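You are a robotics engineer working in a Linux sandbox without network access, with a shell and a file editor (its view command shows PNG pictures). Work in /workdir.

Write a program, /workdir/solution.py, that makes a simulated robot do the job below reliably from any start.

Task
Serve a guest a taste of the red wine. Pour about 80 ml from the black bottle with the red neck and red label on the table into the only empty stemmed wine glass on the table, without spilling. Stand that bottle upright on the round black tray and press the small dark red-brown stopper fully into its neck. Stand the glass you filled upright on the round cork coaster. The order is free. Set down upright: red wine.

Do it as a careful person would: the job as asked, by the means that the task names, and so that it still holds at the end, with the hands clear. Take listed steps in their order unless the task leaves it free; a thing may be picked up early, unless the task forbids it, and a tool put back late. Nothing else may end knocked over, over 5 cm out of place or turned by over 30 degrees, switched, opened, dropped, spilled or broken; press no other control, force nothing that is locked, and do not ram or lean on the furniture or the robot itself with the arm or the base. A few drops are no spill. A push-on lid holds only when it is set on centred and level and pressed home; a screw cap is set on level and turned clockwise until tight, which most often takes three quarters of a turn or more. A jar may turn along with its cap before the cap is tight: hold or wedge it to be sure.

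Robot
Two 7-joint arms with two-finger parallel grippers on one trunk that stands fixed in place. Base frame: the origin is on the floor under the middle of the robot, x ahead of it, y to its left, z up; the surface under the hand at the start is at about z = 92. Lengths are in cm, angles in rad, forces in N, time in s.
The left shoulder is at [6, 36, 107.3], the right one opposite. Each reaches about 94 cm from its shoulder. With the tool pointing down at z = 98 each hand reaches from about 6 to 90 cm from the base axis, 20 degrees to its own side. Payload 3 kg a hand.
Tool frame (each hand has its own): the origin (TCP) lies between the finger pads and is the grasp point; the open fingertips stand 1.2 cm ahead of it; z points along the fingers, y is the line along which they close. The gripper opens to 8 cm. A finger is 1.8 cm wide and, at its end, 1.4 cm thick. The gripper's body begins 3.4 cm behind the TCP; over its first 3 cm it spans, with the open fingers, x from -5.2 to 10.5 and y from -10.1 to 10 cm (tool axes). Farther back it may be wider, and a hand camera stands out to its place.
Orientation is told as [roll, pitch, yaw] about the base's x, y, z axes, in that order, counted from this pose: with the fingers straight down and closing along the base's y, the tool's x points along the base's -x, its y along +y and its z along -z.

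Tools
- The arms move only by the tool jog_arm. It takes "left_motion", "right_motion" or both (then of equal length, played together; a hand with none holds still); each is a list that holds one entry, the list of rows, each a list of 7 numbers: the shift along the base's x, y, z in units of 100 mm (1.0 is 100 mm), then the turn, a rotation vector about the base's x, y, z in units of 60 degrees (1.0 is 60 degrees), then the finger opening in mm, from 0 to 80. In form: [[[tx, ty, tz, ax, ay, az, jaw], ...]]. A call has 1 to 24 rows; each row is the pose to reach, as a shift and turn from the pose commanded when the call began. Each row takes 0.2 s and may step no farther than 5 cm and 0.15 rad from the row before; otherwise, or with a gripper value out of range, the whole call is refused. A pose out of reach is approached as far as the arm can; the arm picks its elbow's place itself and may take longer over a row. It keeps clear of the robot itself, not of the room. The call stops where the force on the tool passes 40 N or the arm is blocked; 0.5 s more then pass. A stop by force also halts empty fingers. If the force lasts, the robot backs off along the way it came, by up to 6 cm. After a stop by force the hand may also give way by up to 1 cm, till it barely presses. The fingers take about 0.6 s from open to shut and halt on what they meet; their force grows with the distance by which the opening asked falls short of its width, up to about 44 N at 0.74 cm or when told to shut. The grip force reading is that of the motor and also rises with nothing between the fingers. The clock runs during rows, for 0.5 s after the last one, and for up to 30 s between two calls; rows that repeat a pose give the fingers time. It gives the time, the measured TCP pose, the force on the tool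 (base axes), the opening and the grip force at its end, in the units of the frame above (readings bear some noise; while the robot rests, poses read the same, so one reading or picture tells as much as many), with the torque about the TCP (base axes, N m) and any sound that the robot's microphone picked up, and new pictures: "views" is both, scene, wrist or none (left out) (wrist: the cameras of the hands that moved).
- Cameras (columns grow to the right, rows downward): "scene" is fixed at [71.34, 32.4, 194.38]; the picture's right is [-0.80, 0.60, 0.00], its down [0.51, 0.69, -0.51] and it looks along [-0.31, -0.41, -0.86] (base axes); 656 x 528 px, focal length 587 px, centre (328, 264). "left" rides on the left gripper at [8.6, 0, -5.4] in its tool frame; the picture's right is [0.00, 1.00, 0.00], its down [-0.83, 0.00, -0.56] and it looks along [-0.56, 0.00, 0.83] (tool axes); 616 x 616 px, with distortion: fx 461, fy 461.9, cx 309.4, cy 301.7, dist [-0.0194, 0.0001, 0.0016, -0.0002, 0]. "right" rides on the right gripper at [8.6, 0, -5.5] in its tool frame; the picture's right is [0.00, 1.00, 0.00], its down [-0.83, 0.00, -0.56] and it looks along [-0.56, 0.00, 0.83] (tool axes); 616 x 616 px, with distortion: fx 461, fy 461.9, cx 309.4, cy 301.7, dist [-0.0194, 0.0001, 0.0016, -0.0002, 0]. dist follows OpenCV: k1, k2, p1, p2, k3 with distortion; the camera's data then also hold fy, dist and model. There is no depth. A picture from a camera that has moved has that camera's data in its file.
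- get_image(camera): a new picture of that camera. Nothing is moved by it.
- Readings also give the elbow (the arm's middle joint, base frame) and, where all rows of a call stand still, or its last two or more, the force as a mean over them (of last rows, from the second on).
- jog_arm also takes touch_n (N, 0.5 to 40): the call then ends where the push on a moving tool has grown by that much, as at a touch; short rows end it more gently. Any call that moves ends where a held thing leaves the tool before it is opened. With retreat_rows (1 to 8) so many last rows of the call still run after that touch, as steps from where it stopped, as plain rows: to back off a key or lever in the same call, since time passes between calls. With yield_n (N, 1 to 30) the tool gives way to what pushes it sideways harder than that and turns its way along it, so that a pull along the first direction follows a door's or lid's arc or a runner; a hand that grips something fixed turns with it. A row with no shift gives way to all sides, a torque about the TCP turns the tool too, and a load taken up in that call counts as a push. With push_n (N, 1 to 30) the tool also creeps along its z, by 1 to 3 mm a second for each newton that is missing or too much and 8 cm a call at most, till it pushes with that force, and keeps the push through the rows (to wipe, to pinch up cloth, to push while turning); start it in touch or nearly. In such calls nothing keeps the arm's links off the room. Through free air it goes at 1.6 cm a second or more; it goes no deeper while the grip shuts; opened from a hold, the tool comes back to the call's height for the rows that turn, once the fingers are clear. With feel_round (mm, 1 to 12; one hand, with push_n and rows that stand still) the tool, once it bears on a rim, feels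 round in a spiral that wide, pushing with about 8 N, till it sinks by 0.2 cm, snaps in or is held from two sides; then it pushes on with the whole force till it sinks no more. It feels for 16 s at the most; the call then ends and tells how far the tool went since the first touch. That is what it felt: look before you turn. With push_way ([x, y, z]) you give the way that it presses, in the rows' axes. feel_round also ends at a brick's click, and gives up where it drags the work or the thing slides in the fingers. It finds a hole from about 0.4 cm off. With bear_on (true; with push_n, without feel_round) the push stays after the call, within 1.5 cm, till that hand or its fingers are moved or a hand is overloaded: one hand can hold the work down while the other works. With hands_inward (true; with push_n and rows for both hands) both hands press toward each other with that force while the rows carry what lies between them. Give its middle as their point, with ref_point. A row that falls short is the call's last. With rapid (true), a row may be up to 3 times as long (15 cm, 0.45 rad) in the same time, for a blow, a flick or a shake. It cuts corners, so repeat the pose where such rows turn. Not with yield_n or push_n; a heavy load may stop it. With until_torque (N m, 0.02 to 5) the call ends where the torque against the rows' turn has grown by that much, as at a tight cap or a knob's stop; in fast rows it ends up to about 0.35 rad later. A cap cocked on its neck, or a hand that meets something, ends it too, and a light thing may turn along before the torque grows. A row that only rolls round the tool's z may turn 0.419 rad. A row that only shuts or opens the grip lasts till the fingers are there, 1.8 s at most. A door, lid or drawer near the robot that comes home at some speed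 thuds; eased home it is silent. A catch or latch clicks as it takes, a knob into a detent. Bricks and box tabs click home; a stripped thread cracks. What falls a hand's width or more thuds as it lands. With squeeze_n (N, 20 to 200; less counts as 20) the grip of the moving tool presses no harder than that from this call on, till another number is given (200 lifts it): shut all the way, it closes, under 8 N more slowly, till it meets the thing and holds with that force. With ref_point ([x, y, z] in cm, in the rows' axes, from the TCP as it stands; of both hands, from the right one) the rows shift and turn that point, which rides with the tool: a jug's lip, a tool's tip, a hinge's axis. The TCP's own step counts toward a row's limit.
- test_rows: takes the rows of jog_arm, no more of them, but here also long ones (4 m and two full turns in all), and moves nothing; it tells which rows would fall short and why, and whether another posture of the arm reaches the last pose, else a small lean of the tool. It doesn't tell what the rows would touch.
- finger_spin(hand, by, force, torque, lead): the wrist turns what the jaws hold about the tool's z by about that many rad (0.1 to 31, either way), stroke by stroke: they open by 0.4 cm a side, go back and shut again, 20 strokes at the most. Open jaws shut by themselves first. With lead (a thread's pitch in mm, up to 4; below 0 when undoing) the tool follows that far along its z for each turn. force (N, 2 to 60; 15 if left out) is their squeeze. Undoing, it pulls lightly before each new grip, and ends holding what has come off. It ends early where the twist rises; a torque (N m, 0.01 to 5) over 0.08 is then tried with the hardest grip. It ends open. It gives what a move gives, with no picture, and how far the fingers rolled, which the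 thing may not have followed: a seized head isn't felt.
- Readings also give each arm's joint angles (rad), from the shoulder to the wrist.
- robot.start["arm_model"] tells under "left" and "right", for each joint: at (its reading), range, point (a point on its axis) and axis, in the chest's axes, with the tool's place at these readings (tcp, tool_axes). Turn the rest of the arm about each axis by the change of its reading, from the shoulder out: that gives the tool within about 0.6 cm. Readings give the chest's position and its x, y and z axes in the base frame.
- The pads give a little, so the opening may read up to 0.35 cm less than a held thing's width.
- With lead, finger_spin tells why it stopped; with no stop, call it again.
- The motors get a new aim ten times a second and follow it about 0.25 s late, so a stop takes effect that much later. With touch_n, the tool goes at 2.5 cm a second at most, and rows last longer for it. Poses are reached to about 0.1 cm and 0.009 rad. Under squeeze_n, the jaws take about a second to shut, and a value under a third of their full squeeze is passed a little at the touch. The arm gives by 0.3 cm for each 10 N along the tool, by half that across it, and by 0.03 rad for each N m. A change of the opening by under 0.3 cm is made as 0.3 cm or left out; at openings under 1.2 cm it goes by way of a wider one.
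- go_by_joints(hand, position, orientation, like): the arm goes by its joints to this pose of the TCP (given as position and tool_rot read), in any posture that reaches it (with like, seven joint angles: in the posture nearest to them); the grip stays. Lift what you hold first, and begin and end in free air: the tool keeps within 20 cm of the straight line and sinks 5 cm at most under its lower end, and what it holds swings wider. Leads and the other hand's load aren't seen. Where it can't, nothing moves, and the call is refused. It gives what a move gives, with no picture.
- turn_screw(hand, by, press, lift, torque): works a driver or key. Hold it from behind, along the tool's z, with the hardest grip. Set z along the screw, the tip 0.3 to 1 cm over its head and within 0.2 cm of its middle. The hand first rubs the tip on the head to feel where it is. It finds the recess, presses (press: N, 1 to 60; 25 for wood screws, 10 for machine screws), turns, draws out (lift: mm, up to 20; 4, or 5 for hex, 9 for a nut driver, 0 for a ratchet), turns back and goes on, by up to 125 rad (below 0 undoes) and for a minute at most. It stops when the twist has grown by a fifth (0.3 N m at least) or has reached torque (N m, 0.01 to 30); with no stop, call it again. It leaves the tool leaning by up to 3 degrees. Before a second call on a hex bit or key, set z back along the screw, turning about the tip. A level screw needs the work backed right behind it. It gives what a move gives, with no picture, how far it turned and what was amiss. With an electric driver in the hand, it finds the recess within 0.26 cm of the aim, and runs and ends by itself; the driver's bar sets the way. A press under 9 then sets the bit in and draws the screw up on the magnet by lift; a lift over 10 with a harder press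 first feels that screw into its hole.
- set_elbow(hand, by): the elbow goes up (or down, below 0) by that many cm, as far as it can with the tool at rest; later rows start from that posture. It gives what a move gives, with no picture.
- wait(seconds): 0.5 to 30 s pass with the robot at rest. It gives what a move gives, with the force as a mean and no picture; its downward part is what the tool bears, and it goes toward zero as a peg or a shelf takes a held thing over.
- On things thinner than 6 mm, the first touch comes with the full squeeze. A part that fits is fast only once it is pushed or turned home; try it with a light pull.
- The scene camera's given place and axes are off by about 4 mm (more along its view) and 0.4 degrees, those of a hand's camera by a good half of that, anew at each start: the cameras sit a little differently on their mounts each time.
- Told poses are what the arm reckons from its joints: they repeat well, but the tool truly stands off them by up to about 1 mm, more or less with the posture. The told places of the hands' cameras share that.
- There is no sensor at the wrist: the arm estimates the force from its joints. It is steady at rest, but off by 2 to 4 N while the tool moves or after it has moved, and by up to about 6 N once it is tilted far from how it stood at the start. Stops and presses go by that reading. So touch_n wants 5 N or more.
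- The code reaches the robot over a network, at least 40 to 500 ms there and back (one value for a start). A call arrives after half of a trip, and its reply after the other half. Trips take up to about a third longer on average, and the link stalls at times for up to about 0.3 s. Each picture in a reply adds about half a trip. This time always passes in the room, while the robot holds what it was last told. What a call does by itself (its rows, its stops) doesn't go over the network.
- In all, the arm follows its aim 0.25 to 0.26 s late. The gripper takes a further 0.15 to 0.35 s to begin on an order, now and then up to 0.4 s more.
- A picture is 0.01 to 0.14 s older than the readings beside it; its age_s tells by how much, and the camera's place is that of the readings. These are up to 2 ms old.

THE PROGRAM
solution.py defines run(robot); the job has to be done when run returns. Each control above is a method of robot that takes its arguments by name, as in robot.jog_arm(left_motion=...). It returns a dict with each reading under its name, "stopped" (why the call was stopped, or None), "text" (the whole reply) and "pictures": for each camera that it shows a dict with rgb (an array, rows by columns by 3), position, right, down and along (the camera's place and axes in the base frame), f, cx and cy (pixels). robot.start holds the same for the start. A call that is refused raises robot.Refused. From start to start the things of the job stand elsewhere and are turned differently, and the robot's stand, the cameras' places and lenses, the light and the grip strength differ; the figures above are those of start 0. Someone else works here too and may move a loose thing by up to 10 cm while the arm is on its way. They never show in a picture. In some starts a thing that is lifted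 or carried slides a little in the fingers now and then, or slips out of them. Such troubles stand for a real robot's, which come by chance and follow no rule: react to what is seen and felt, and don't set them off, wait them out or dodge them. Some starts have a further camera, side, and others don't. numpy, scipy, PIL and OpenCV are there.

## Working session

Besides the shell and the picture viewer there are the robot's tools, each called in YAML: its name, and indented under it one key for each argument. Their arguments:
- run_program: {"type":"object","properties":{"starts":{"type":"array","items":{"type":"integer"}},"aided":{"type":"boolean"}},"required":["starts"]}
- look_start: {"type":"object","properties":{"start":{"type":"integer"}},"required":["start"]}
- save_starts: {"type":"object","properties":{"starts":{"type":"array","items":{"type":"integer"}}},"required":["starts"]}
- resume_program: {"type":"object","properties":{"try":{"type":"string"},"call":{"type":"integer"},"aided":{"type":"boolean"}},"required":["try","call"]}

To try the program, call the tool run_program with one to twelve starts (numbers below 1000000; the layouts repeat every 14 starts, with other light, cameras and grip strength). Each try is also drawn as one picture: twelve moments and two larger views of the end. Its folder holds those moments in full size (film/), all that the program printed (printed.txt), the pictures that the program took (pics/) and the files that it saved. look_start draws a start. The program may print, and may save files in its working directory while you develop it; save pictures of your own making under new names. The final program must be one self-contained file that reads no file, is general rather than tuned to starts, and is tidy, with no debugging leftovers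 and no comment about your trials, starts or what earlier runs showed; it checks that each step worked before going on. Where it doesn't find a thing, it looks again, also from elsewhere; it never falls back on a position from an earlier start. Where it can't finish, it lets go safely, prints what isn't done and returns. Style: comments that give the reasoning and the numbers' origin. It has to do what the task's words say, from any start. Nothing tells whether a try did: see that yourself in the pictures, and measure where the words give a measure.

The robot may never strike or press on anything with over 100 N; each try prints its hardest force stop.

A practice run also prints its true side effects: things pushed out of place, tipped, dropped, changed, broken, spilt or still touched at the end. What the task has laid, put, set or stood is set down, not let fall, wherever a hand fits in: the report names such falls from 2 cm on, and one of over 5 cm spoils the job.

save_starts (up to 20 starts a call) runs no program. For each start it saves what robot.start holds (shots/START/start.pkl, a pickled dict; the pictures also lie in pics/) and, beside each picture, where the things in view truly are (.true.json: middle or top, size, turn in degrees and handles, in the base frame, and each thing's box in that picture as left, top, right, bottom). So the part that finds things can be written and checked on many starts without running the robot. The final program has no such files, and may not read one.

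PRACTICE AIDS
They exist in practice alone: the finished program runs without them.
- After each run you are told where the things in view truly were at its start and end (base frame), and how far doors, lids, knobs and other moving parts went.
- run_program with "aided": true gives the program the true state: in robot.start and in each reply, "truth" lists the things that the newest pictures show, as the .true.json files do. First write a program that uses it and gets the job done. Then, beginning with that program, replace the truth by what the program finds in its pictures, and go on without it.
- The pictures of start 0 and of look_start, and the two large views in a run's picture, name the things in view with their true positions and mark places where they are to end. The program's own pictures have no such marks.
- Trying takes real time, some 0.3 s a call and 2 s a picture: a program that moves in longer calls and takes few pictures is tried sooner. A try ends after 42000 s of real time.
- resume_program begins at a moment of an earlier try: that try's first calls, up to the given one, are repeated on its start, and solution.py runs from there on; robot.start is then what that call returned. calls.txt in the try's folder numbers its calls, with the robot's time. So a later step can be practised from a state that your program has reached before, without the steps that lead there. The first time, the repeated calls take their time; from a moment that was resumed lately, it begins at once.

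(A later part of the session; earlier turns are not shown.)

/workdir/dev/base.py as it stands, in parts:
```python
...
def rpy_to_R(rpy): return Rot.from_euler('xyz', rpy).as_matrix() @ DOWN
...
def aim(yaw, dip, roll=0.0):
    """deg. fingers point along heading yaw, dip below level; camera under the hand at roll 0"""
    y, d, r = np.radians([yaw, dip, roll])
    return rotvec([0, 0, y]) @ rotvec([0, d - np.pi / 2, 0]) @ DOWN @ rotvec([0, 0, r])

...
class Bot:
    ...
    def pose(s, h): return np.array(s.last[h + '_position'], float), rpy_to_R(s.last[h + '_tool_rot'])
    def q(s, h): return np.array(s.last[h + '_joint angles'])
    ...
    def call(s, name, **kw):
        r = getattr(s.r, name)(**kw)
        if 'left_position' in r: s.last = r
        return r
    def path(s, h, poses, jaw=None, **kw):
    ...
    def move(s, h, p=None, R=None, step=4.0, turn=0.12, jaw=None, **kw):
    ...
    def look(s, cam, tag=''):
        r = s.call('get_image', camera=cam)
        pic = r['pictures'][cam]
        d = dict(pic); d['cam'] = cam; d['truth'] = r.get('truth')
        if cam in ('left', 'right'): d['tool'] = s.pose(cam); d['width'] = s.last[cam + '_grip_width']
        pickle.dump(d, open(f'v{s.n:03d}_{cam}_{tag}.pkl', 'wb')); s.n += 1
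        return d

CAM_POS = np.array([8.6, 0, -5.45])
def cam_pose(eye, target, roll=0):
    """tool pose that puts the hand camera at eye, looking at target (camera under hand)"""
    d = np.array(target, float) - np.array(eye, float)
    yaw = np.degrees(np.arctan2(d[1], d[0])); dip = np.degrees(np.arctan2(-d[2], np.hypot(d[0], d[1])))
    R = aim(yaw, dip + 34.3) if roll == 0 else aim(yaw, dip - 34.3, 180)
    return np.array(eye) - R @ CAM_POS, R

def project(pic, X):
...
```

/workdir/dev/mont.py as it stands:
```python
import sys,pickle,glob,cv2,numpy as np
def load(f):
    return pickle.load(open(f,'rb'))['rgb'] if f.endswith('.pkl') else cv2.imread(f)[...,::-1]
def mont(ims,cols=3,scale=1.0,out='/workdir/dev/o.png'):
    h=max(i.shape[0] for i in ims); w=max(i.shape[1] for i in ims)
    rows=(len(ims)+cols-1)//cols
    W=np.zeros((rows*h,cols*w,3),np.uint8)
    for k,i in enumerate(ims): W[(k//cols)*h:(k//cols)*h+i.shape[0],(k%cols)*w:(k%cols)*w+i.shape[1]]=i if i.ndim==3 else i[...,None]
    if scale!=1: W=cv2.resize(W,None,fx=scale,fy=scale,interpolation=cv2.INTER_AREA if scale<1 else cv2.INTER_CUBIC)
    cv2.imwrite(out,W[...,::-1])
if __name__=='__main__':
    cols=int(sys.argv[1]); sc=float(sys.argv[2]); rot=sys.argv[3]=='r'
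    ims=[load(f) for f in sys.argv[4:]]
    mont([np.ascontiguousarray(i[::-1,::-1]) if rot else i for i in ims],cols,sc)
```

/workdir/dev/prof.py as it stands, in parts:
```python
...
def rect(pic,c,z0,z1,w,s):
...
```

View /workdir/dev/o.png

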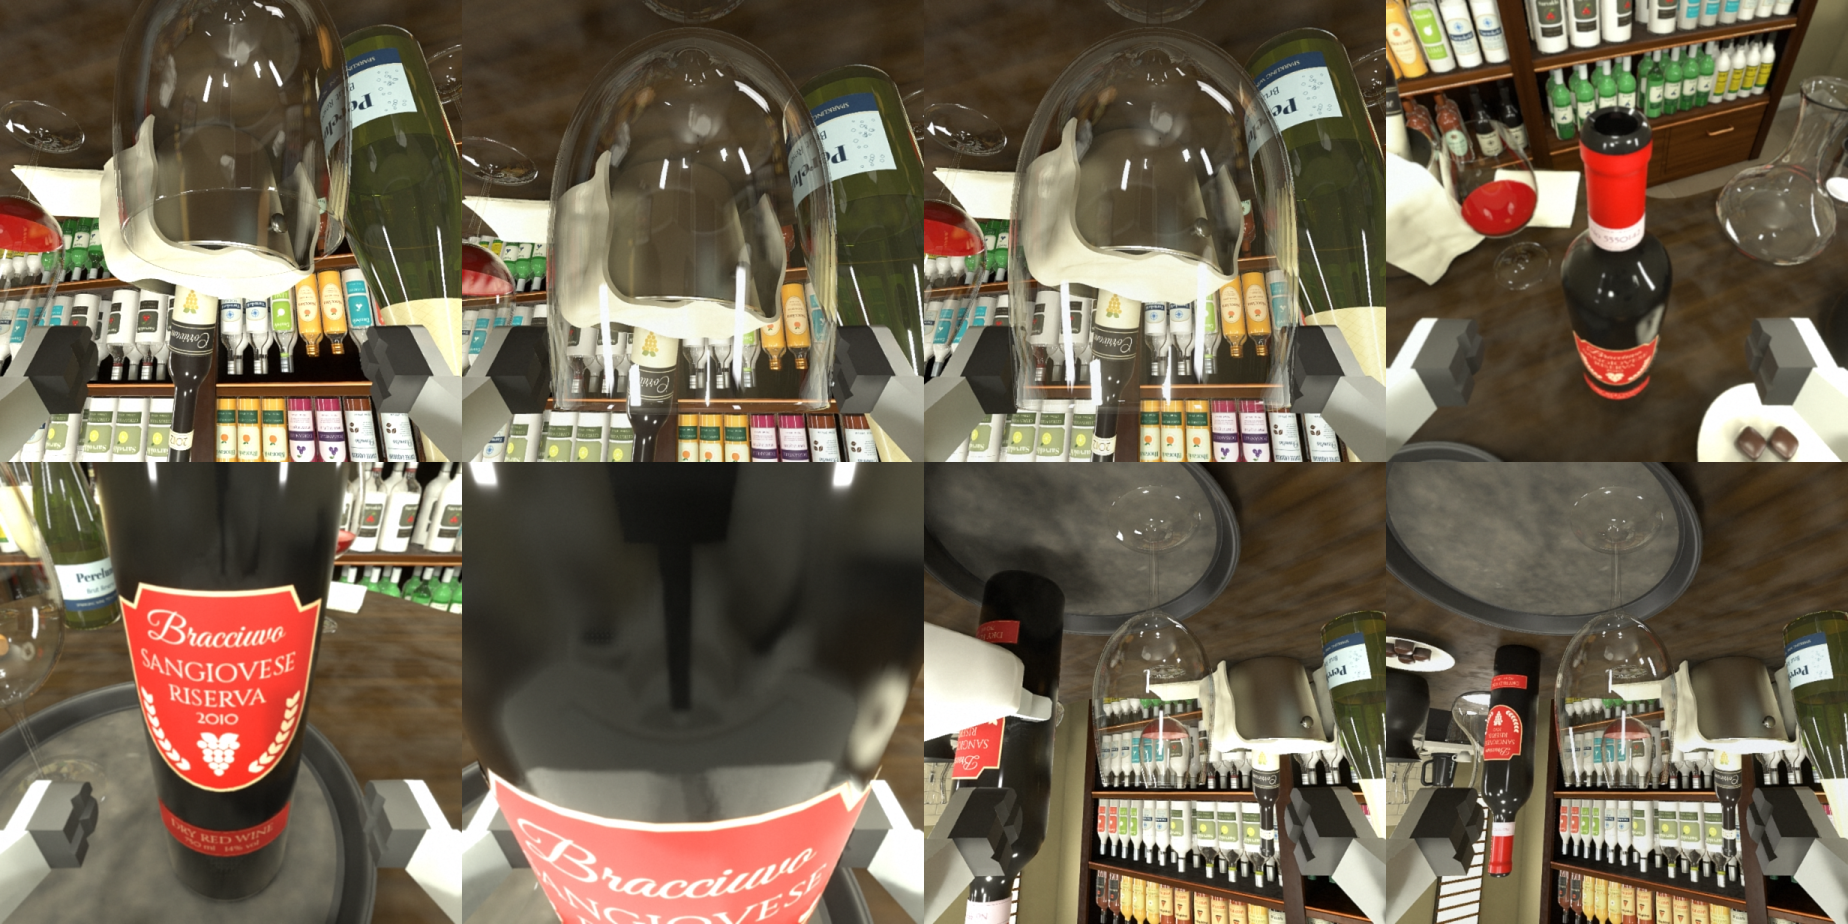

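```bash
cd /workdir/dev && cat > ex3.py <<'E'
def pour_pose(G, th, ahead=0.5, up=20.7):
    R = aim(0, 0, 180 - th)
    my = np.interp(th, [0, 30, 55, 70, 90], [-13, -6, -0.6, -0.6, -0.8]); mz = np.interp(th, [0, 30, 55, 70, 90], [129, 127, 118.8, 117.6, 117])
    M = np.array([G[0], G[1] + my, mz])
    return M - R @ [up, 0, ahead], R
def level(pic, G):
    zs = np.arange(9.3, 15, 0.05)
    uv = project(pic, np.c_[np.tile(G, (len(zs), 1)), 92.4 + zs]).round().astype(int)
    a = pic['rgb'].astype(float)
    red = (a[..., 0] > 1.9 * a[..., 1] + 10) & (a[..., 0] > 1.9 * a[..., 2] + 10)
    m = np.array([red[v, u - 20:u + 20].mean() for u, v in uv])
    return (m > 0.5).sum() * 0.05
def run(robot):
    robot.start = robot.start if 'left_position' in robot.start else robot.wait(seconds=0.5)
    b = Bot(robot); b.jaw['right'] = 0
    G = np.array([55.2, 15.4])
    b.move('left', *cam_pose([G[0] - 19, G[1] + 9, 113], [*G, 108]))
    b.path('right', [pour_pose(G, t) for t in np.arange(0, 56, 3.)])
    th = 55; log = []
    def obs():
        r = b.call('wait', seconds=0.5); f = r['right_mean force']
        pic = b.look('left', f'{th:.1f}'); lv = level(pic, G)
        print(f"t {r['clock']:.1f} th {th:.1f} true {np.degrees(np.arccos(b.pose('right')[1][2,0])):.2f} lv {lv:.2f} F {f} T {r['right_ft_torque']}", r.get('sound'))
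        log.append((r['clock'], th, lv, f)); return lv
    lv = 0
    while th < 100 and lv < 0.2:
        b.path('right', [pour_pose(G, th + 0.75), pour_pose(G, th + 1.5)]); th += 1.5
        lv = obs()
    for k in range(12):
        for j in range(4):
            lv = obs()
            if lv > 5: break
        if lv > 4.8: break
        th += 0.7; b.path('right', [pour_pose(G, th)])
    b.path('right', [pour_pose(G, t) for t in np.arange(th - 4, 50, -4.)]); th = 50
    obs(); obs()
    print(b.last['text'])
    r = b.call('get_image', camera='scene'); print(r['truth'][:2])
    pickle.dump(log, open('log.pkl', 'wb'))
E
cat base.py ex3.py > ../solution.py
```

```text
(no output)
```

resume_program:
  try: "runs/003_start6"
  call: 51
  aided: true

```text
start 6: the program ran to its end; ended at 253 s after 206 calls; force stops 0; side effects: red bottle tipped; spilled 9 ml or g; red bottle is still touched; something was spilt; picture: runs/004_start6/film.png
truly, at the start (base frame, cm): red wine bottle middle [66.5, -16.3, 108.6], turned -115.0 degrees; white wine glass middle [74.1, 15.4, 102.6], turned 90.0 degrees; round tray middle [53.2, 8.0, 93.2], turned -90.0 degrees; coaster middle [25.7, -5.0, 92.3], turned -57.0 degrees
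truly, at the end (base frame, cm): red wine bottle middle [55.3, 1.0, 109.3], turned -106.0 degrees; white wine glass middle [55.2, 15.4, 103.0], turned 90.0 degrees; round tray middle [53.2, 8.0, 93.2], turned -90.0 degrees; red wine stopper middle [32.0, 12.0, 93.7], turned -90.0 degrees; dark chocolate middle [52.1, -24.9, 93.3], turned 109.0 degrees; dark chocolate middle [55.1, -26.1, 93.3], turned 23.0 degrees; small dish middle [53.0, -27.0, 93.0], turned -90.0 degrees; jar lid middle [51.2, 43.3, 98.1], turned -96.0 degrees; dark chocolate middle [50.9, -27.9, 93.3], turned -157.0 degrees; dark chocolate middle [53.9, -29.1, 93.3], turned -66.0 degrees; aroma jar middle [51.2, 43.3, 95.2], turned -96.0 degrees; red wine glass middle [86.0, -9.2, 102.8], turned -90.0 degrees; jar lid middle [51.0, 51.1, 98.1], turned -87.0 degrees; aroma jar middle [51.0, 51.1, 95.2], turned -87.0 degrees; champagne cork middle [76.7, 32.6, 93.4], turned -20.0 degrees; sparkling wine bottle middle [88.0, 23.4, 107.2], turned -90.0 degrees
.3] T [0.12, 0.23, -0.19] None
t 223.7 th 105.6 true 105.70 lv 0.00 F [-1.32, -0.18, -3.32] T [0.11, 0.22, -0.2] None
t 225.2 th 105.6 true 105.70 lv 0.00 F [-1.32, -0.19, -3.33] T [0.12, 0.22, -0.2] None
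t 227.5 th 106.3 true 106.10 lv 0.00 F [-0.86, -1.23, -3.49] T [0.03, 0.21, -0.1] None
t 229.0 th 106.3 true 106.10 lv 0.00 F [-0.86, -1.25, -3.46] T [0.04, 0.21, -0.09] None
t 230.4 th 106.3 true 106.10 lv 0.00 F [-0.86, -1.24, -3.47] T [0.04, 0.21, -0.09] None
t 231.9 th 106.3 true 106.10 lv 0.00 F [-0.91, -1.25, -3.49] T [0.04, 0.22, -0.09] None
t 234.2 th 107.0 true 107.02 lv 0.00 F [-1.3, -0.29, -3.65] T [0.11, 0.2, -0.24] None
t 235.7 th 107.0 true 107.02 lv 0.00 F [-1.27, -0.32, -3.65] T [0.11, 0.2, -0.25] None
t 237.2 th 107.0 true 107.02 lv 0.00 F [-1.26, -0.35, -3.68] T [0.11, 0.2, -0.24] None
t 238.6 th 107.0 true 107.02 lv 0.00 F [-1.28, -0.34, -3.73] T [0.11, 0.2, -0.25] None
t 241.0 th 107.7 true 107.59 lv 0.00 F [-1.45, -0.39, -3.72] T [0.13, 0.27, -0.27] None
t 242.4 th 107.7 true 107.59 lv 0.00 F [-1.45, -0.37, -3.7] T [0.13, 0.27, -0.28] None
t 243.9 th 107.7 true 107.59 lv 0.00 F [-1.48, -0.37, -3.67] T [0.13, 0.28, -0.28] None
t 245.3 th 107.7 true 107.59 lv 0.00 F [-1.47, -0.39, -3.65] T [0.13, 0.28, -0.27] None
t 251.1 th 50.0 true 52.82 lv 0.00 F [-1.9, -0.66, -3.79] T [0.05, 0.15, -0.16] None
t 252.6 th 50.0 true 52.82 lv 0.00 F [-1.86, -0.67, -3.81] T [0.06, 0.15, -0.16] None
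clock: 252.6
left_position: [45.17, 20.2, 114.8]
left_tool_rot: [0.002, -0.735, -0.443]
left_wrist_force: [2.2, 1.4, 0.3]
left_mean force: [2.22, 1.48, 0.35]
left_ft_torque: [-0.54, 0.19, -0.04]
left_grip_width: 8.0
left_grasp_force: 0.1
left_joint angles: [0.36, -0.756, 0.037, 2.838, 0.175, 0.328, -0.19]
left_elbow: [-8.78, 41.2, 135.91]
right_position: [54.65, -2.12, 107.04]
right_tool_rot: [1.566, 0.649, -1.574]
right_wrist_force: [-1.8, -0.7, -3.9]
right_mean force: [-1.86, -0.67, -3.81]
right_ft_torque: [0.06, 0.15, -0.16]
right_grip_width: 7.32
right_grasp_force: 38.8
right_joint angles: [0.3, 0.04, 0.511, 2.405, -2.204, 1.119, -1.482]
right_elbow: [12.89, -29.59, 138.6]
chest position: [0.02, 0.01, 107.3]
chest axes: [[1.0, 0.0, -0.0001], [0.0, 1.0, 0.0], [0.0001, 0.0, 1.0]]
[{'name': 'red wine bottle', 'centre': [55.3, 1.0, 109.3], 'size': [7.6, 7.6, 33.3], 'yaw': -106.0, 'tilt': 53, 'foot_top_z': [95.7, 122.9]}, {'name': 'white wine glass', 'centre': [55.2, 15.4, 103.0], 'size': [8.6, 8.4, 21.2], 'yaw': 90.0, 'tilt': 0, 'foot_top_z': [92.4, 113.6]}]
```

```bash
cd /workdir/dev; R=../runs/004_start6; awk '/^t /{print $2,$4,$6,$12}' $R/printed.txt | tr -d ']' | sed -n '1,60p' | paste - - - ; ls $R/*.pkl | wc -l; python3 mont.py 4 0.75 r $R/v01[68]* $R/v02[0246]* $R/v030* $R/v060*
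```

```text
90.8 56.5 56.60 -8.12	93.3 58.0 57.91 -8.82	95.9 59.5 59.69 -6.64
98.4 61.0 61.01 -7.84	101.0 62.5 62.38 -8.04	103.6 64.0 63.99 -7.99
106.2 65.5 65.48 -8.19	108.8 67.0 67.20 -7.06	111.3 68.5 68.28 -8.61
113.8 70.0 69.89 -8.19	116.5 71.5 71.78 -8.03	119.0 73.0 72.98 -7.88
121.6 74.5 74.53 -7.99	124.2 76.0 75.91 -6.6	127.0 77.5 77.51 -7.44
129.5 79.0 79.00 -7.09	132.0 80.5 80.49 -7.12	134.7 82.0 82.09 -7.21
137.2 83.5 83.41 -8.22	139.8 85.0 84.79 -8.54	142.4 86.5 86.79 -7.77
144.9 88.0 87.82 -7.94	147.4 89.5 89.60 -6.83	149.9 91.0 91.09 -5.47
152.5 92.5 92.52 -5.75	155.1 94.0 94.01 -5.67	157.7 95.5 95.39 -6.4
160.3 97.0 96.82 -5.41	162.8 98.5 98.59 -4.38	165.4 100.0 100.03 -5.69
166.8 100.0 99.91 -5.58	168.3 100.0 99.91 -5.53	169.7 100.0 99.91 -5.48
171.2 100.0 99.91 -5.45	173.7 100.7 100.89 -4.49	175.1 100.7 100.89 -4.41
176.6 100.7 100.89 -4.37	178.0 100.7 100.89 -4.35	180.3 101.4 101.29 -4.57
181.8 101.4 101.29 -4.59	183.3 101.4 101.29 -4.58	184.7 101.4 101.29 -4.58
187.1 102.1 102.38 -4.07	188.6 102.1 102.38 -4.03	190.0 102.1 102.38 -4.02
191.5 102.1 102.38 -4.0	193.8 102.8 102.38 -3.88	195.3 102.8 102.38 -3.85
196.8 102.8 102.38 -3.9	198.3 102.8 102.38 -3.87	200.6 103.5 103.52 -3.01
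202.1 103.5 103.52 -3.04	203.5 103.5 103.41 -3.04	205.0 103.5 103.41 -3.01
207.3 104.2 104.50 -3.28	208.8 104.2 104.50 -3.28	210.2 104.2 104.50 -3.24
211.7 104.2 104.50 -3.23	214.1 104.9 104.90 -4.13	215.5 104.9 104.90 -4.11
81
```

View /workdir/dev/o.png

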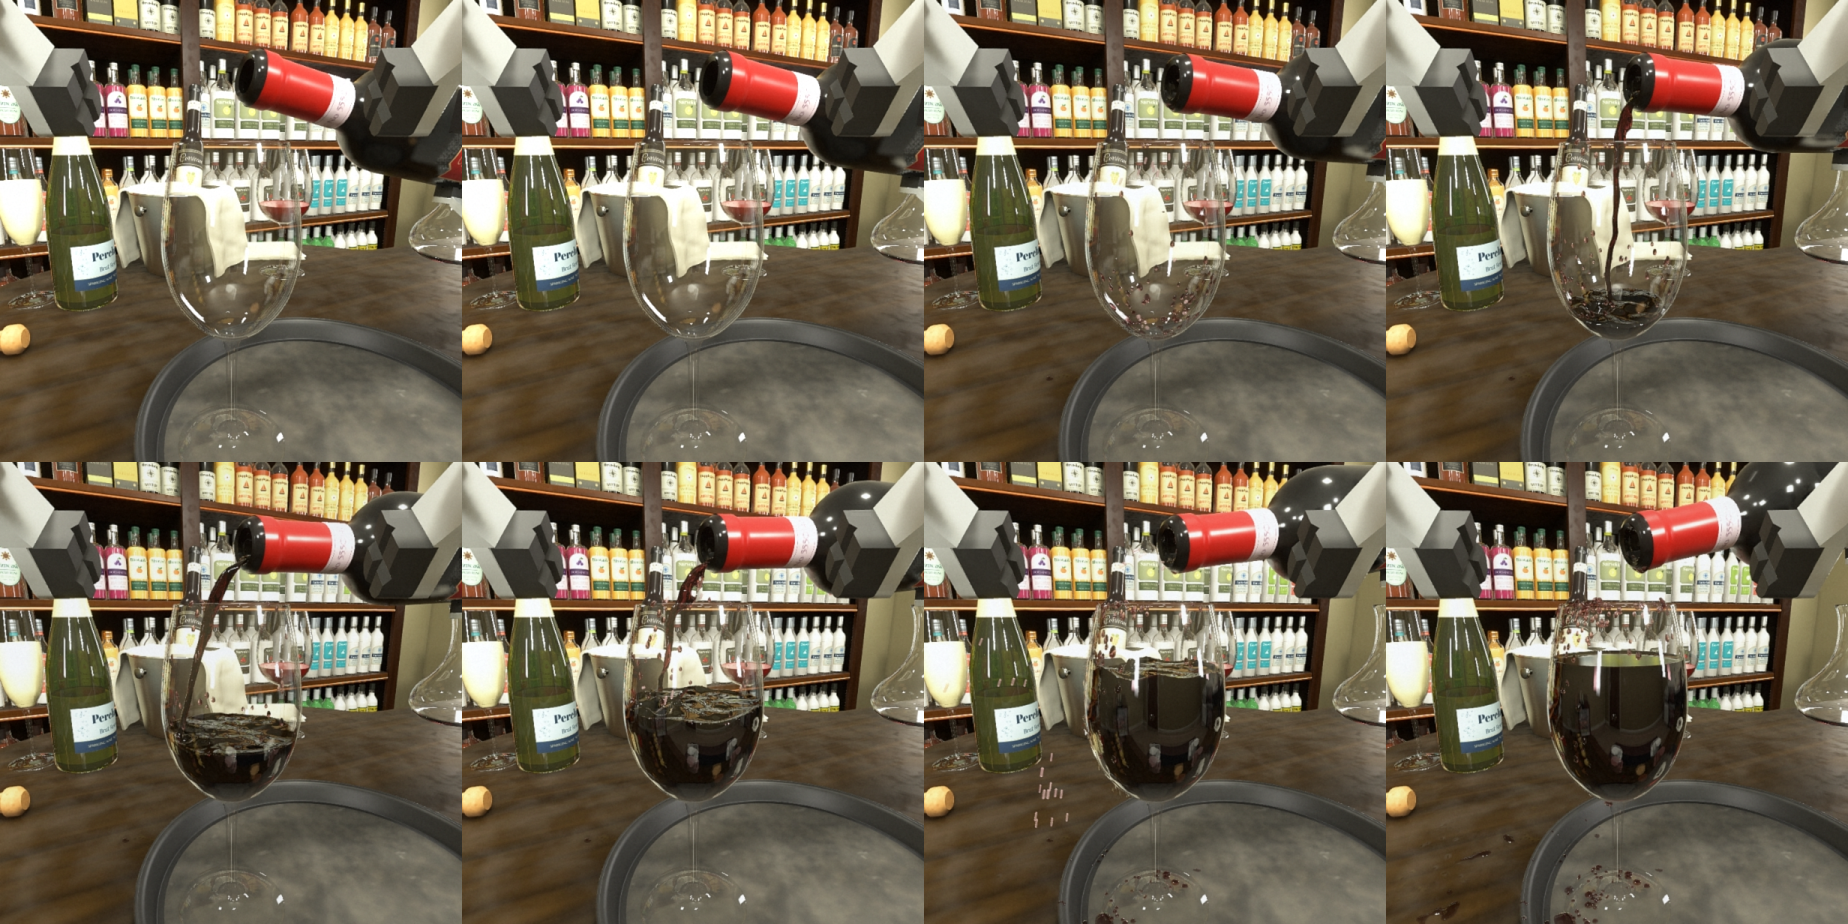

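```bash
cd /workdir/dev && ls -l --time-style=full-iso ../runs/004_start6/ | sed -n '2,8p' | cut -c30-; cat > ex4.py <<'E'
def pour_pose(G, th, ahead=0.5, up=20.7):
    R = aim(0, 0, 180 - th)
    my = np.interp(th, [0, 30, 55, 70, 90], [-13, -6, -1.0, -1.0, -1.2]); mz = np.interp(th, [0, 30, 55, 70, 90], [129, 127, 118.8, 117.2, 116.2])
    M = np.array([G[0], G[1] + my, mz])
    return M - R @ [up, 0, ahead], R
def run(robot):
    b = Bot(robot); b.jaw['right'] = 0
    G = np.array([55.2, 15.4])
    def watch(yaw, dist=27, dip=46):
        R = aim(yaw, dip); e = np.array([*(G - dist * np.array([np.cos(np.radians(yaw)), np.sin(np.radians(yaw))])), 105.3])
        b.move('left', e - R @ CAM_POS, R)
    b.path('right', [pour_pose(G, t) for t in np.arange(0, 73, 3.)])
    def weigh():
        r = b.call('wait', seconds=1); r = b.call('wait', seconds=1)
        print(f"W t {r['clock']:.1f} {r['right_mean force']} {r['right_ft_torque']} {r['right_position']} {r['right_joint angles']}")
    for k in range(4):
        b.path('right', [pour_pose(G, t) for t in (74, 76, 78)]); weigh()
        b.path('right', [pour_pose(G, t) for t in (76, 74, 72)]); weigh()
    for k in range(3):
        p, R = b.pose('right'); p, R = pour_pose(G, 72)
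        b.move('right', p + [2, 2, 3], R, step=1); weigh()
        b.move('right', p, R, step=1); weigh()
    for yaw in (-45, -60, -75, -90, -105, -120):
        watch(yaw); b.look('left', f'yaw{yaw}')
    watch(-65)
    b.path('right', [pour_pose(G, t) for t in (74, 76, 78, 80, 82)])
E
cat base.py ex4.py > ../solution.py
```

```text
921 1970-01-01 00:00:00.000000000 +0000 calls.txt
096 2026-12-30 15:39:48.293572790 +0000 film
543 1970-01-01 00:00:00.000000000 +0000 film.png
768 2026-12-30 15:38:50.049026784 +0000 log.pkl
096 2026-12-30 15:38:50.037048126 +0000 pics
120 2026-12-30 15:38:50.045570333 +0000 printed.txt
037 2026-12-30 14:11:53.524899228 +0000 solution.py
```

resume_program:
  try: "runs/003_start6"
  call: 51

```text
start 6: the program ran to its end; ended at 172 s after 58 calls; force stops 0; side effects: red bottle tipped; red bottle is still touched; picture: runs/005_start6/film.png
truly, at the start (base frame, cm): red wine bottle middle [66.5, -16.3, 108.6], turned -115.0 degrees; white wine glass middle [74.1, 15.4, 102.6], turned 90.0 degrees; round tray middle [53.2, 8.0, 93.2], turned -90.0 degrees; coaster middle [25.7, -5.0, 92.3], turned -57.0 degrees
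truly, at the end (base frame, cm): red wine bottle middle [55.4, -2.4, 114.2], turned -141.0 degrees; white wine glass middle [55.2, 15.4, 103.0], turned 90.0 degrees; round tray middle [53.2, 8.0, 93.2], turned -90.0 degrees; coaster middle [25.7, -5.0, 92.3], turned -57.0 degrees; aroma jar middle [51.2, 43.3, 95.2], turned -96.0 degrees; jar lid middle [51.0, 51.1, 98.1], turned -87.0 degrees; dark chocolate middle [52.1, -24.9, 93.3], turned 109.0 degrees; red wine stopper middle [32.0, 12.0, 93.7], turned -90.0 degrees; dark chocolate middle [55.1, -26.1, 93.3], turned 23.0 degrees; small dish middle [53.0, -27.0, 93.0], turned -90.0 degrees; jar lid middle [51.4, 58.9, 98.1], turned -94.0 degrees; dark chocolate middle [50.9, -27.9, 93.3], turned -157.0 degrees; dark chocolate middle [53.9, -29.1, 93.3], turned -66.0 degrees; aroma jar middle [51.4, 58.9, 95.2], turned -94.0 degrees; champagne cork middle [76.7, 32.6, 93.4], turned -20.0 degrees; red wine glass middle [86.0, -9.2, 102.8], turned -90.0 degrees
6 -1.9 ] F [-0.4 -0.3 -7.3] w 7.33
W t 131.1 [-0.27, -0.22, -7.31] [0.28, 0.27, -0.34] [56.69, -3.29, 113.66] [0.265, -0.075, 0.468, 2.346, -2.176, 0.956, -1.901]
move right t=132.8 to [ 54.7  -5.3 110.7] err [-0.01 -0.01  0.01] 0.3deg q [ 0.27 -0.11  0.47  2.45 -2.21  0.99 -1.83] F [-0.8  1.6 -9.3] w 7.33
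W t 136.1 [-0.86, 1.67, -9.31] [0.3, 0.08, -0.44] [54.7, -5.32, 110.69] [0.269, -0.106, 0.469, 2.45, -2.21, 0.99, -1.826]
move right t=137.8 to [ 56.7  -3.3 113.7] err [ 0.05 -0.04  0.07] 0.3deg q [ 0.26 -0.08  0.46  2.35 -2.19  0.94 -1.9 ] F [-1.5  1.5 -8.2] w 7.33
W t 141.2 [-1.41, 1.47, -8.25] [0.22, 0.34, -0.43] [56.73, -3.34, 113.77] [0.264, -0.08, 0.464, 2.347, -2.189, 0.944, -1.895]
move right t=142.9 to [ 54.7  -5.3 110.7] err [ 0.02 -0.01 -0.05] 0.2deg q [ 0.27 -0.1   0.47  2.45 -2.22  1.   -1.82] F [-1.3  0.7 -8.3] w 7.33
W t 146.2 [-1.29, 0.65, -8.21] [0.26, 0.19, -0.31] [54.72, -5.31, 110.64] [0.269, -0.105, 0.469, 2.452, -2.213, 0.995, -1.826]
move right t=147.9 to [ 56.7  -3.3 113.7] err [0.01 0.03 0.04] 0.2deg q [ 0.26 -0.08  0.47  2.35 -2.18  0.95 -1.91] F [-1.4 -0.2 -7.1] w 7.33
W t 151.2 [-1.37, -0.2, -7.05] [0.26, 0.31, -0.27] [56.7, -3.28, 113.74] [0.265, -0.079, 0.466, 2.346, -2.18, 0.949, -1.909]
move right t=153.0 to [ 54.7  -5.3 110.7] err [-0.04 -0.06  0.04] 0.1deg q [ 0.27 -0.11  0.47  2.45 -2.22  0.99 -1.82] F [-1.6 -0.3 -7.3] w 7.33
W t 156.4 [-2.19, -0.27, -7.32] [0.17, 0.3, -0.28] [54.67, -5.29, 110.66] [0.269, -0.106, 0.468, 2.452, -2.215, 0.99, -1.819]
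move left t=158.5 to [ 43.2  27.4 107.4] err [-0.05  0.08  0.02] 0.1deg q [ 0.59 -0.88 -0.52  3.01  0.19  0.31 -0.85] F [ 3.1 -0.6  0.6] w 8.0
move left t=160.2 to [ 46.7  30.1 107.4] err [-0.01  0.04 -0.08] 0.1deg q [ 0.78 -0.81 -0.83  2.81  0.16  0.52 -1.17] F [ 4.6  2.8 -2. ] w 8.0
move left t=161.8 to [ 50.8  31.8 107.4] err [-0.1  -0.07  0.06] 0.2deg q [ 1.02 -0.73 -1.09  2.57  0.16  0.75 -1.43] F [ 2.3  0.4 -1.3] w 8.0
move left t=163.3 to [ 55.2  32.4 107.4] err [ 0.06  0.07 -0.03] 0.4deg q [ 1.34 -0.66 -1.37  2.28  0.15  1.   -1.64] F [ 2.7  2.  -0.4] w 8.0
move left t=164.9 to [ 59.6  31.8 107.4] err [0.03 0.01 0.05] 0.2deg q [ 1.71 -0.7  -1.64  1.99  0.07  1.24 -1.75] F [2.3 2.9 0.3] w 8.0
move left t=167.3 to [ 63.7  30.1 107.4] err [-0.02 -0.05  0.03] 0.4deg q [ 2.05 -0.83 -1.81  1.66 -0.06  1.49 -1.84] F [2.5 2.4 0.1] w 8.0
move left t=170.0 to [ 48.   30.8 107.4] err [0.02 0.01 0.06] 0.1deg q [ 0.84 -0.77 -0.9   2.73  0.19  0.6  -1.29] F [ 2.9  2.9 -1.8] w 8.0
```

```bash
cd /workdir/dev; R=$(ls -d ../runs/*|tail -1); cut -c1-200 $R/printed.txt | head -22; python3 mont.py 3 0.8 r $R/v*.pkl
```

```text
W t 93.0 [-0.5, 0.22, -8.39] [0.24, 0.19, -0.28] [54.7, -5.97, 112.54] [0.258, -0.157, 0.459, 2.452, -2.201, 0.942, -1.953]
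W t 98.0 [-1.22, -0.42, -5.8] [0.33, 0.43, -0.26] [54.64, -5.23, 110.68] [0.269, -0.105, 0.469, 2.452, -2.215, 0.993, -1.822]
W t 102.6 [-1.04, -0.39, -7.4] [0.17, 0.31, -0.26] [54.72, -5.94, 112.53] [0.257, -0.157, 0.457, 2.452, -2.208, 0.937, -1.939]
W t 107.2 [-2.05, -1.17, -7.86] [0.24, 0.18, -0.11] [54.74, -5.36, 110.66] [0.269, -0.101, 0.471, 2.452, -2.21, 1.004, -1.827]
W t 111.8 [-0.98, -1.21, -7.98] [0.16, 0.34, -0.27] [54.67, -5.87, 112.49] [0.257, -0.155, 0.459, 2.454, -2.21, 0.941, -1.941]
W t 116.6 [-2.08, -0.14, -7.36] [0.26, 0.37, -0.2] [54.69, -5.32, 110.76] [0.267, -0.11, 0.468, 2.452, -2.215, 0.983, -1.831]
W t 121.3 [-1.03, 0.37, -7.68] [0.2, 0.39, -0.39] [54.71, -5.99, 112.46] [0.257, -0.154, 0.459, 2.454, -2.206, 0.948, -1.937]
W t 126.0 [-0.81, -0.31, -7.46] [0.19, 0.28, -0.25] [54.69, -5.28, 110.72] [0.267, -0.106, 0.469, 2.452, -2.22, 0.99, -1.826]
move right t=127.7 to [ 56.7  -3.3 113.7] err [-0.04 -0.   -0.08] 0.5deg q [ 0.26 -0.08  0.47  2.35 -2.18  0.96 -1.9 ] F [-0.4 -0.3 -7.3] w 7.33
W t 131.1 [-0.27, -0.22, -7.31] [0.28, 0.27, -0.34] [56.69, -3.29, 113.66] [0.265, -0.075, 0.468, 2.346, -2.176, 0.956, -1.901]
move right t=132.8 to [ 54.7  -5.3 110.7] err [-0.01 -0.01  0.01] 0.3deg q [ 0.27 -0.11  0.47  2.45 -2.21  0.99 -1.83] F [-0.8  1.6 -9.3] w 7.33
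W t 136.1 [-0.86, 1.67, -9.31] [0.3, 0.08, -0.44] [54.7, -5.32, 110.69] [0.269, -0.106, 0.469, 2.45, -2.21, 0.99, -1.826]
move right t=137.8 to [ 56.7  -3.3 113.7] err [ 0.05 -0.04  0.07] 0.3deg q [ 0.26 -0.08  0.46  2.35 -2.19  0.94 -1.9 ] F [-1.5  1.5 -8.2] w 7.33
W t 141.2 [-1.41, 1.47, -8.25] [0.22, 0.34, -0.43] [56.73, -3.34, 113.77] [0.264, -0.08, 0.464, 2.347, -2.189, 0.944, -1.895]
move right t=142.9 to [ 54.7  -5.3 110.7] err [ 0.02 -0.01 -0.05] 0.2deg q [ 0.27 -0.1   0.47  2.45 -2.22  1.   -1.82] F [-1.3  0.7 -8.3] w 7.33
W t 146.2 [-1.29, 0.65, -8.21] [0.26, 0.19, -0.31] [54.72, -5.31, 110.64] [0.269, -0.105, 0.469, 2.452, -2.213, 0.995, -1.826]
move right t=147.9 to [ 56.7  -3.3 113.7] err [0.01 0.03 0.04] 0.2deg q [ 0.26 -0.08  0.47  2.35 -2.18  0.95 -1.91] F [-1.4 -0.2 -7.1] w 7.33
W t 151.2 [-1.37, -0.2, -7.05] [0.26, 0.31, -0.27] [56.7, -3.28, 113.74] [0.265, -0.079, 0.466, 2.346, -2.18, 0.949, -1.909]
move right t=153.0 to [ 54.7  -5.3 110.7] err [-0.04 -0.06  0.04] 0.1deg q [ 0.27 -0.11  0.47  2.45 -2.22  0.99 -1.82] F [-1.6 -0.3 -7.3] w 7.33
W t 156.4 [-2.19, -0.27, -7.32] [0.17, 0.3, -0.28] [54.67, -5.29, 110.66] [0.269, -0.106, 0.468, 2.452, -2.215, 0.99, -1.819]
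move left t=158.5 to [ 43.2  27.4 107.4] err [-0.05  0.08  0.02] 0.1deg q [ 0.59 -0.88 -0.52  3.01  0.19  0.31 -0.85] F [ 3.1 -0.6  0.6] w 8.0
move left t=160.2 to [ 46.7  30.1 107.4] err [-0.01  0.04 -0.08] 0.1deg q [ 0.78 -0.81 -0.83  2.81  0.16  0.52 -1.17] F [ 4.6  2.8 -2. ] w 8.0
```

View /workdir/dev/o.png

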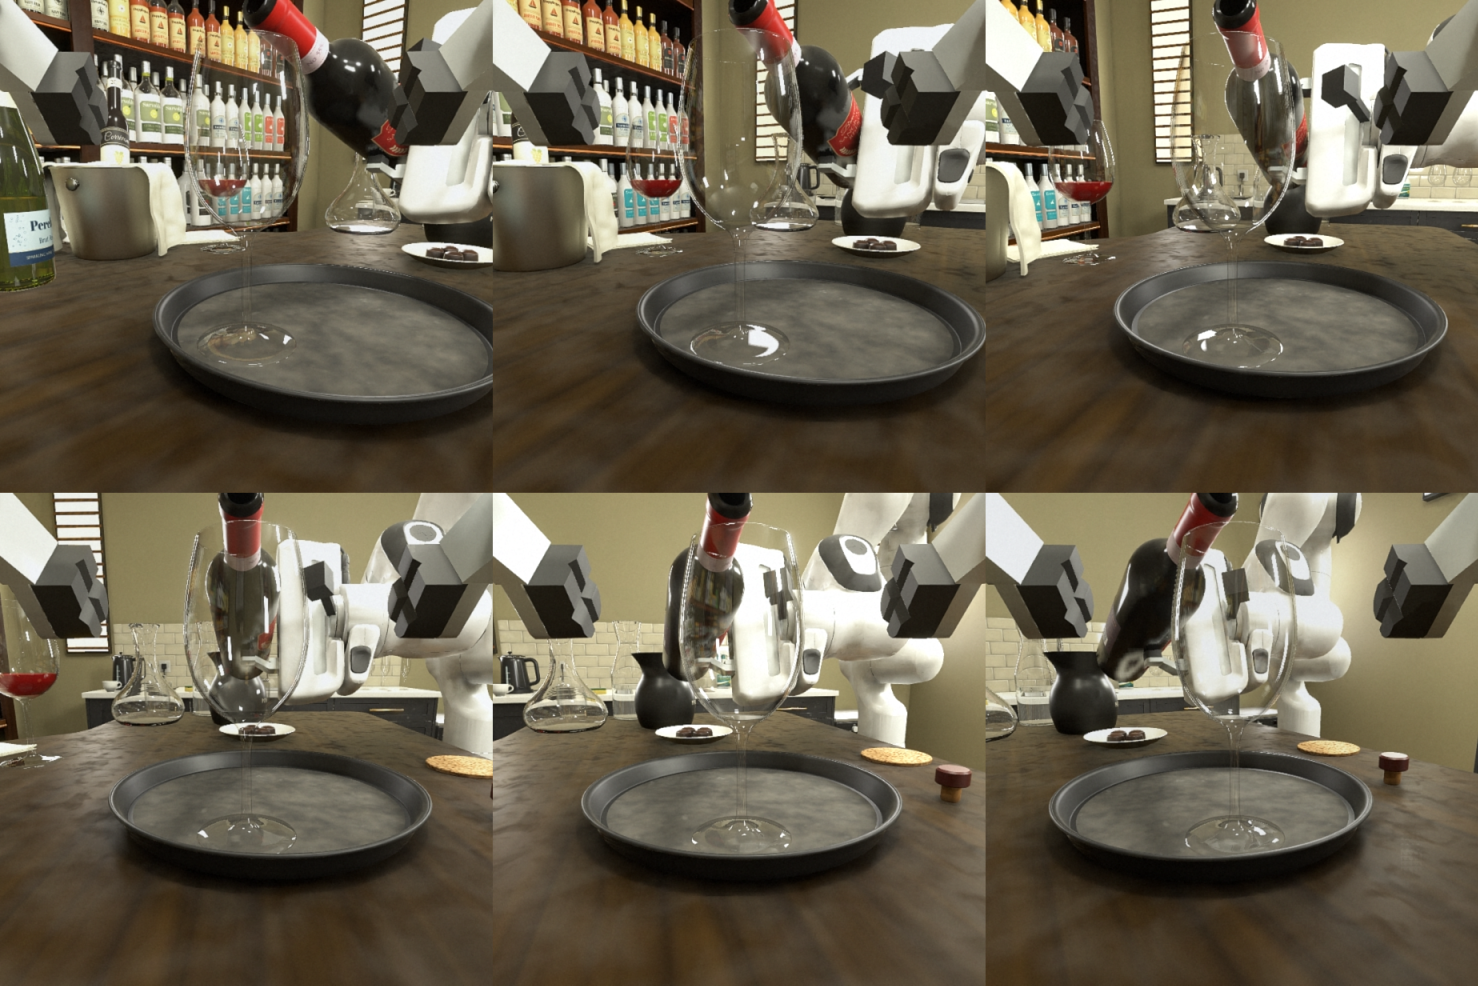

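```bash
cd /workdir/dev; cat > t2.py <<'E'
from base import *; from mont import mont; from prof import rect; import glob
L=lambda n: glob.glob(f'../runs/004_start6/v{n:03d}*')[0]
ims=[]
for n in (18,19,20,21,22,23,24,25,26,27,28,70):
    im=rect(pickle.load(open(L(n),'rb')),(55.2,15.4),100,119,5,26); cv2.putText(im,L(n).split('_')[-1][:-4],(150,485),0,0.7,(255,255,0),2); ims.append(im)
mont(ims,6)
E
python3 t2.py
```

```text
(no output)
```

View /workdir/dev/o.png

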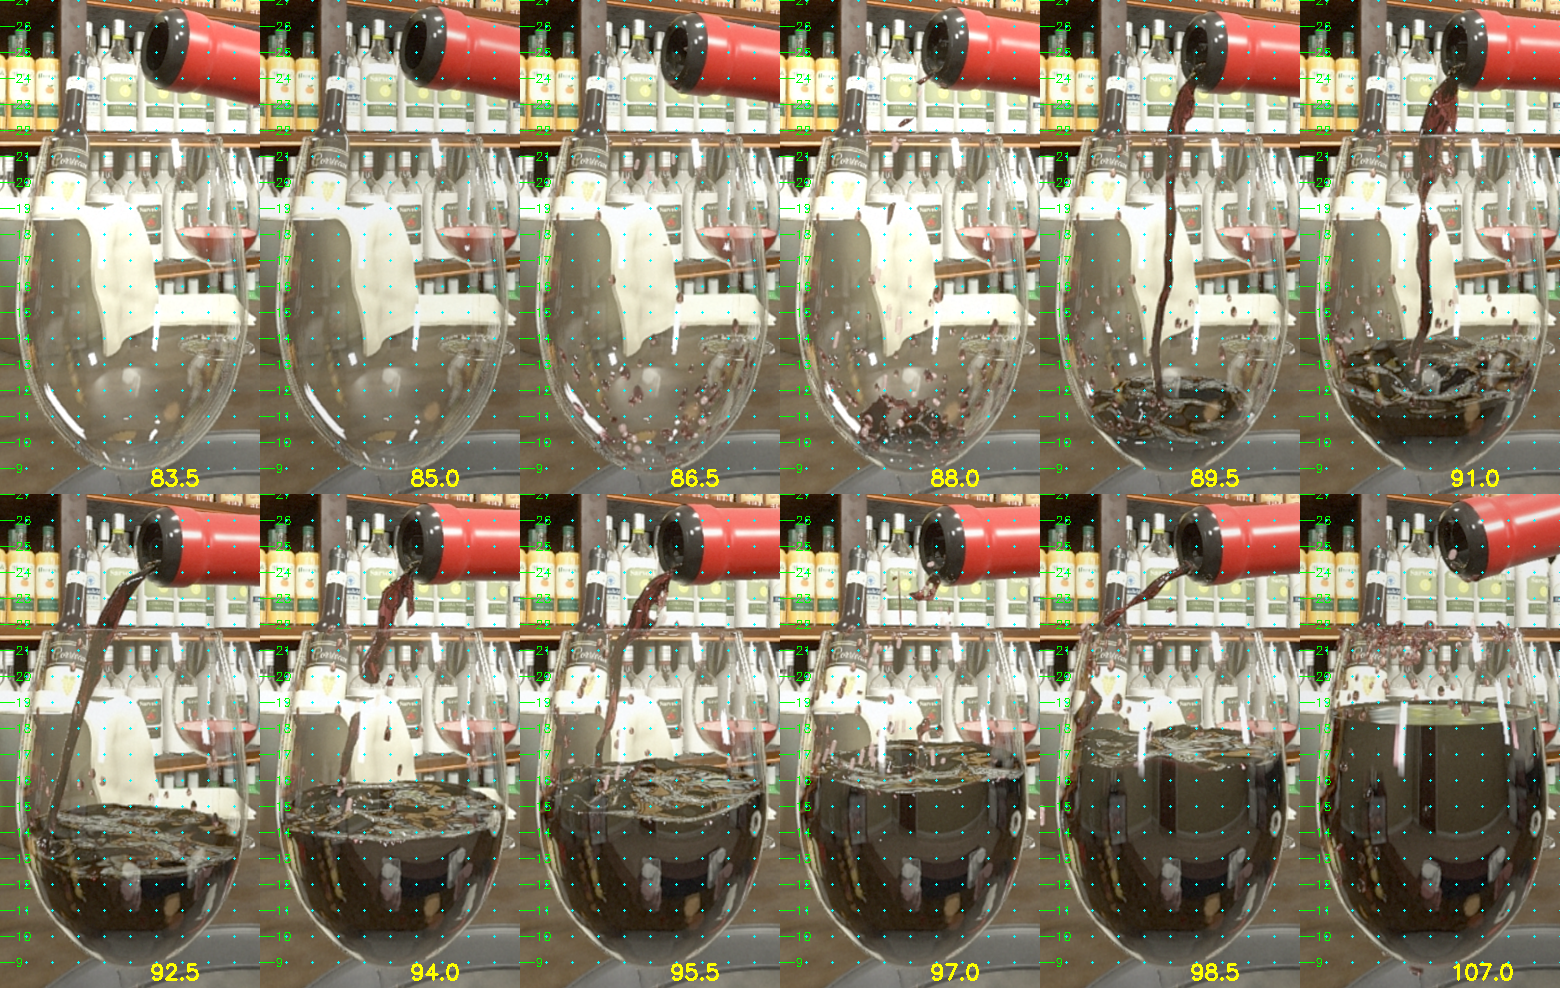

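```bash
cd /workdir/dev; cat > t3.py <<'E'
from base import *; from mont import mont
pic=pickle.load(open('../runs/002_start6/v009_left_stopper.pkl','rb'))
p,R=pic['tool']
print('cam in tool',R.T@(pic['position']-p),R.T@pic['right'],R.T@pic['down'],R.T@pic['along'])
for i in (0,1,2,3):
    s=pickle.load(open(f'../shots/{i}/start.pkl','rb'))
    for h in ('left','right'):
        R=rpy_to_R(s[h+'_tool_rot']); q=s['pictures'][h]
        print(i,h,np.round(R.T@(q['position']-s[h+'_position']),2),np.round(R.T@q['along'],4),np.round(R.T@q['right'],4))
ims=[]
for i,h in ((6,'left'),(2,'right'),(9,'left')):
    s=pickle.load(open(f'../shots/{i}/start.pkl','rb')); a=s['pictures'][h]['rgb']
    for u0 in (0,466):
        im=cv2.resize(a[410:616,u0:u0+150],None,fx=4,fy=4,interpolation=cv2.INTER_CUBIC)[:,:]
        im=(255*(im/255)**0.7).astype(np.uint8)
        for u in range(0,150,10):
            for v in range(0,206,10): cv2.circle(im,(u*4+2,v*4+2),2 if u%50==0 and v%50==0 else 1,(255,0,0),-1)
        ims.append(im)
mont(ims[:2],2)
E
python3 t3.py
```

```text
cam in tool [ 8.61312250e+00  2.91712399e-03 -5.57118590e+00] [ 0.0016175   0.9999879  -0.00168136] [-8.26144177e-01  3.86908063e-04 -5.63431902e-01] [-0.56346323  0.00223331  0.82617396]
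0 left [ 8.59 -0.05 -5.6 ] [-0.5626  0.      0.8267] [4.e-04 1.e+00 3.e-04]
0 right [ 8.52 -0.16 -5.52] [-0.5622  0.0009  0.827 ] [ 1.e-03  1.e+00 -5.e-04]
1 left [ 8.58  0.05 -5.57] [-5.625e-01  2.000e-04  8.268e-01] [1.2e-03 1.0e+00 6.0e-04]
1 right [ 8.62  0.06 -5.47] [-5.632e-01 -3.000e-04  8.264e-01] [0.0016 1.     0.0014]
2 left [ 8.55 -0.06 -5.61] [-5.638e-01 -1.000e-04  8.259e-01] [-2.e-04  1.e+00  1.e-04]
2 right [ 8.47 -0.07 -5.51] [-5.630e-01 -8.000e-04  8.264e-01] [-0.0014  1.      0.    ]
3 left [ 8.54  0.09 -5.56] [-0.5624  0.0019  0.8269] [-0.      1.     -0.0023]
3 right [ 8.61  0.05 -5.52] [-0.5629  0.0021  0.8265] [ 5.0e-04  1.0e+00 -2.2e-03]
```

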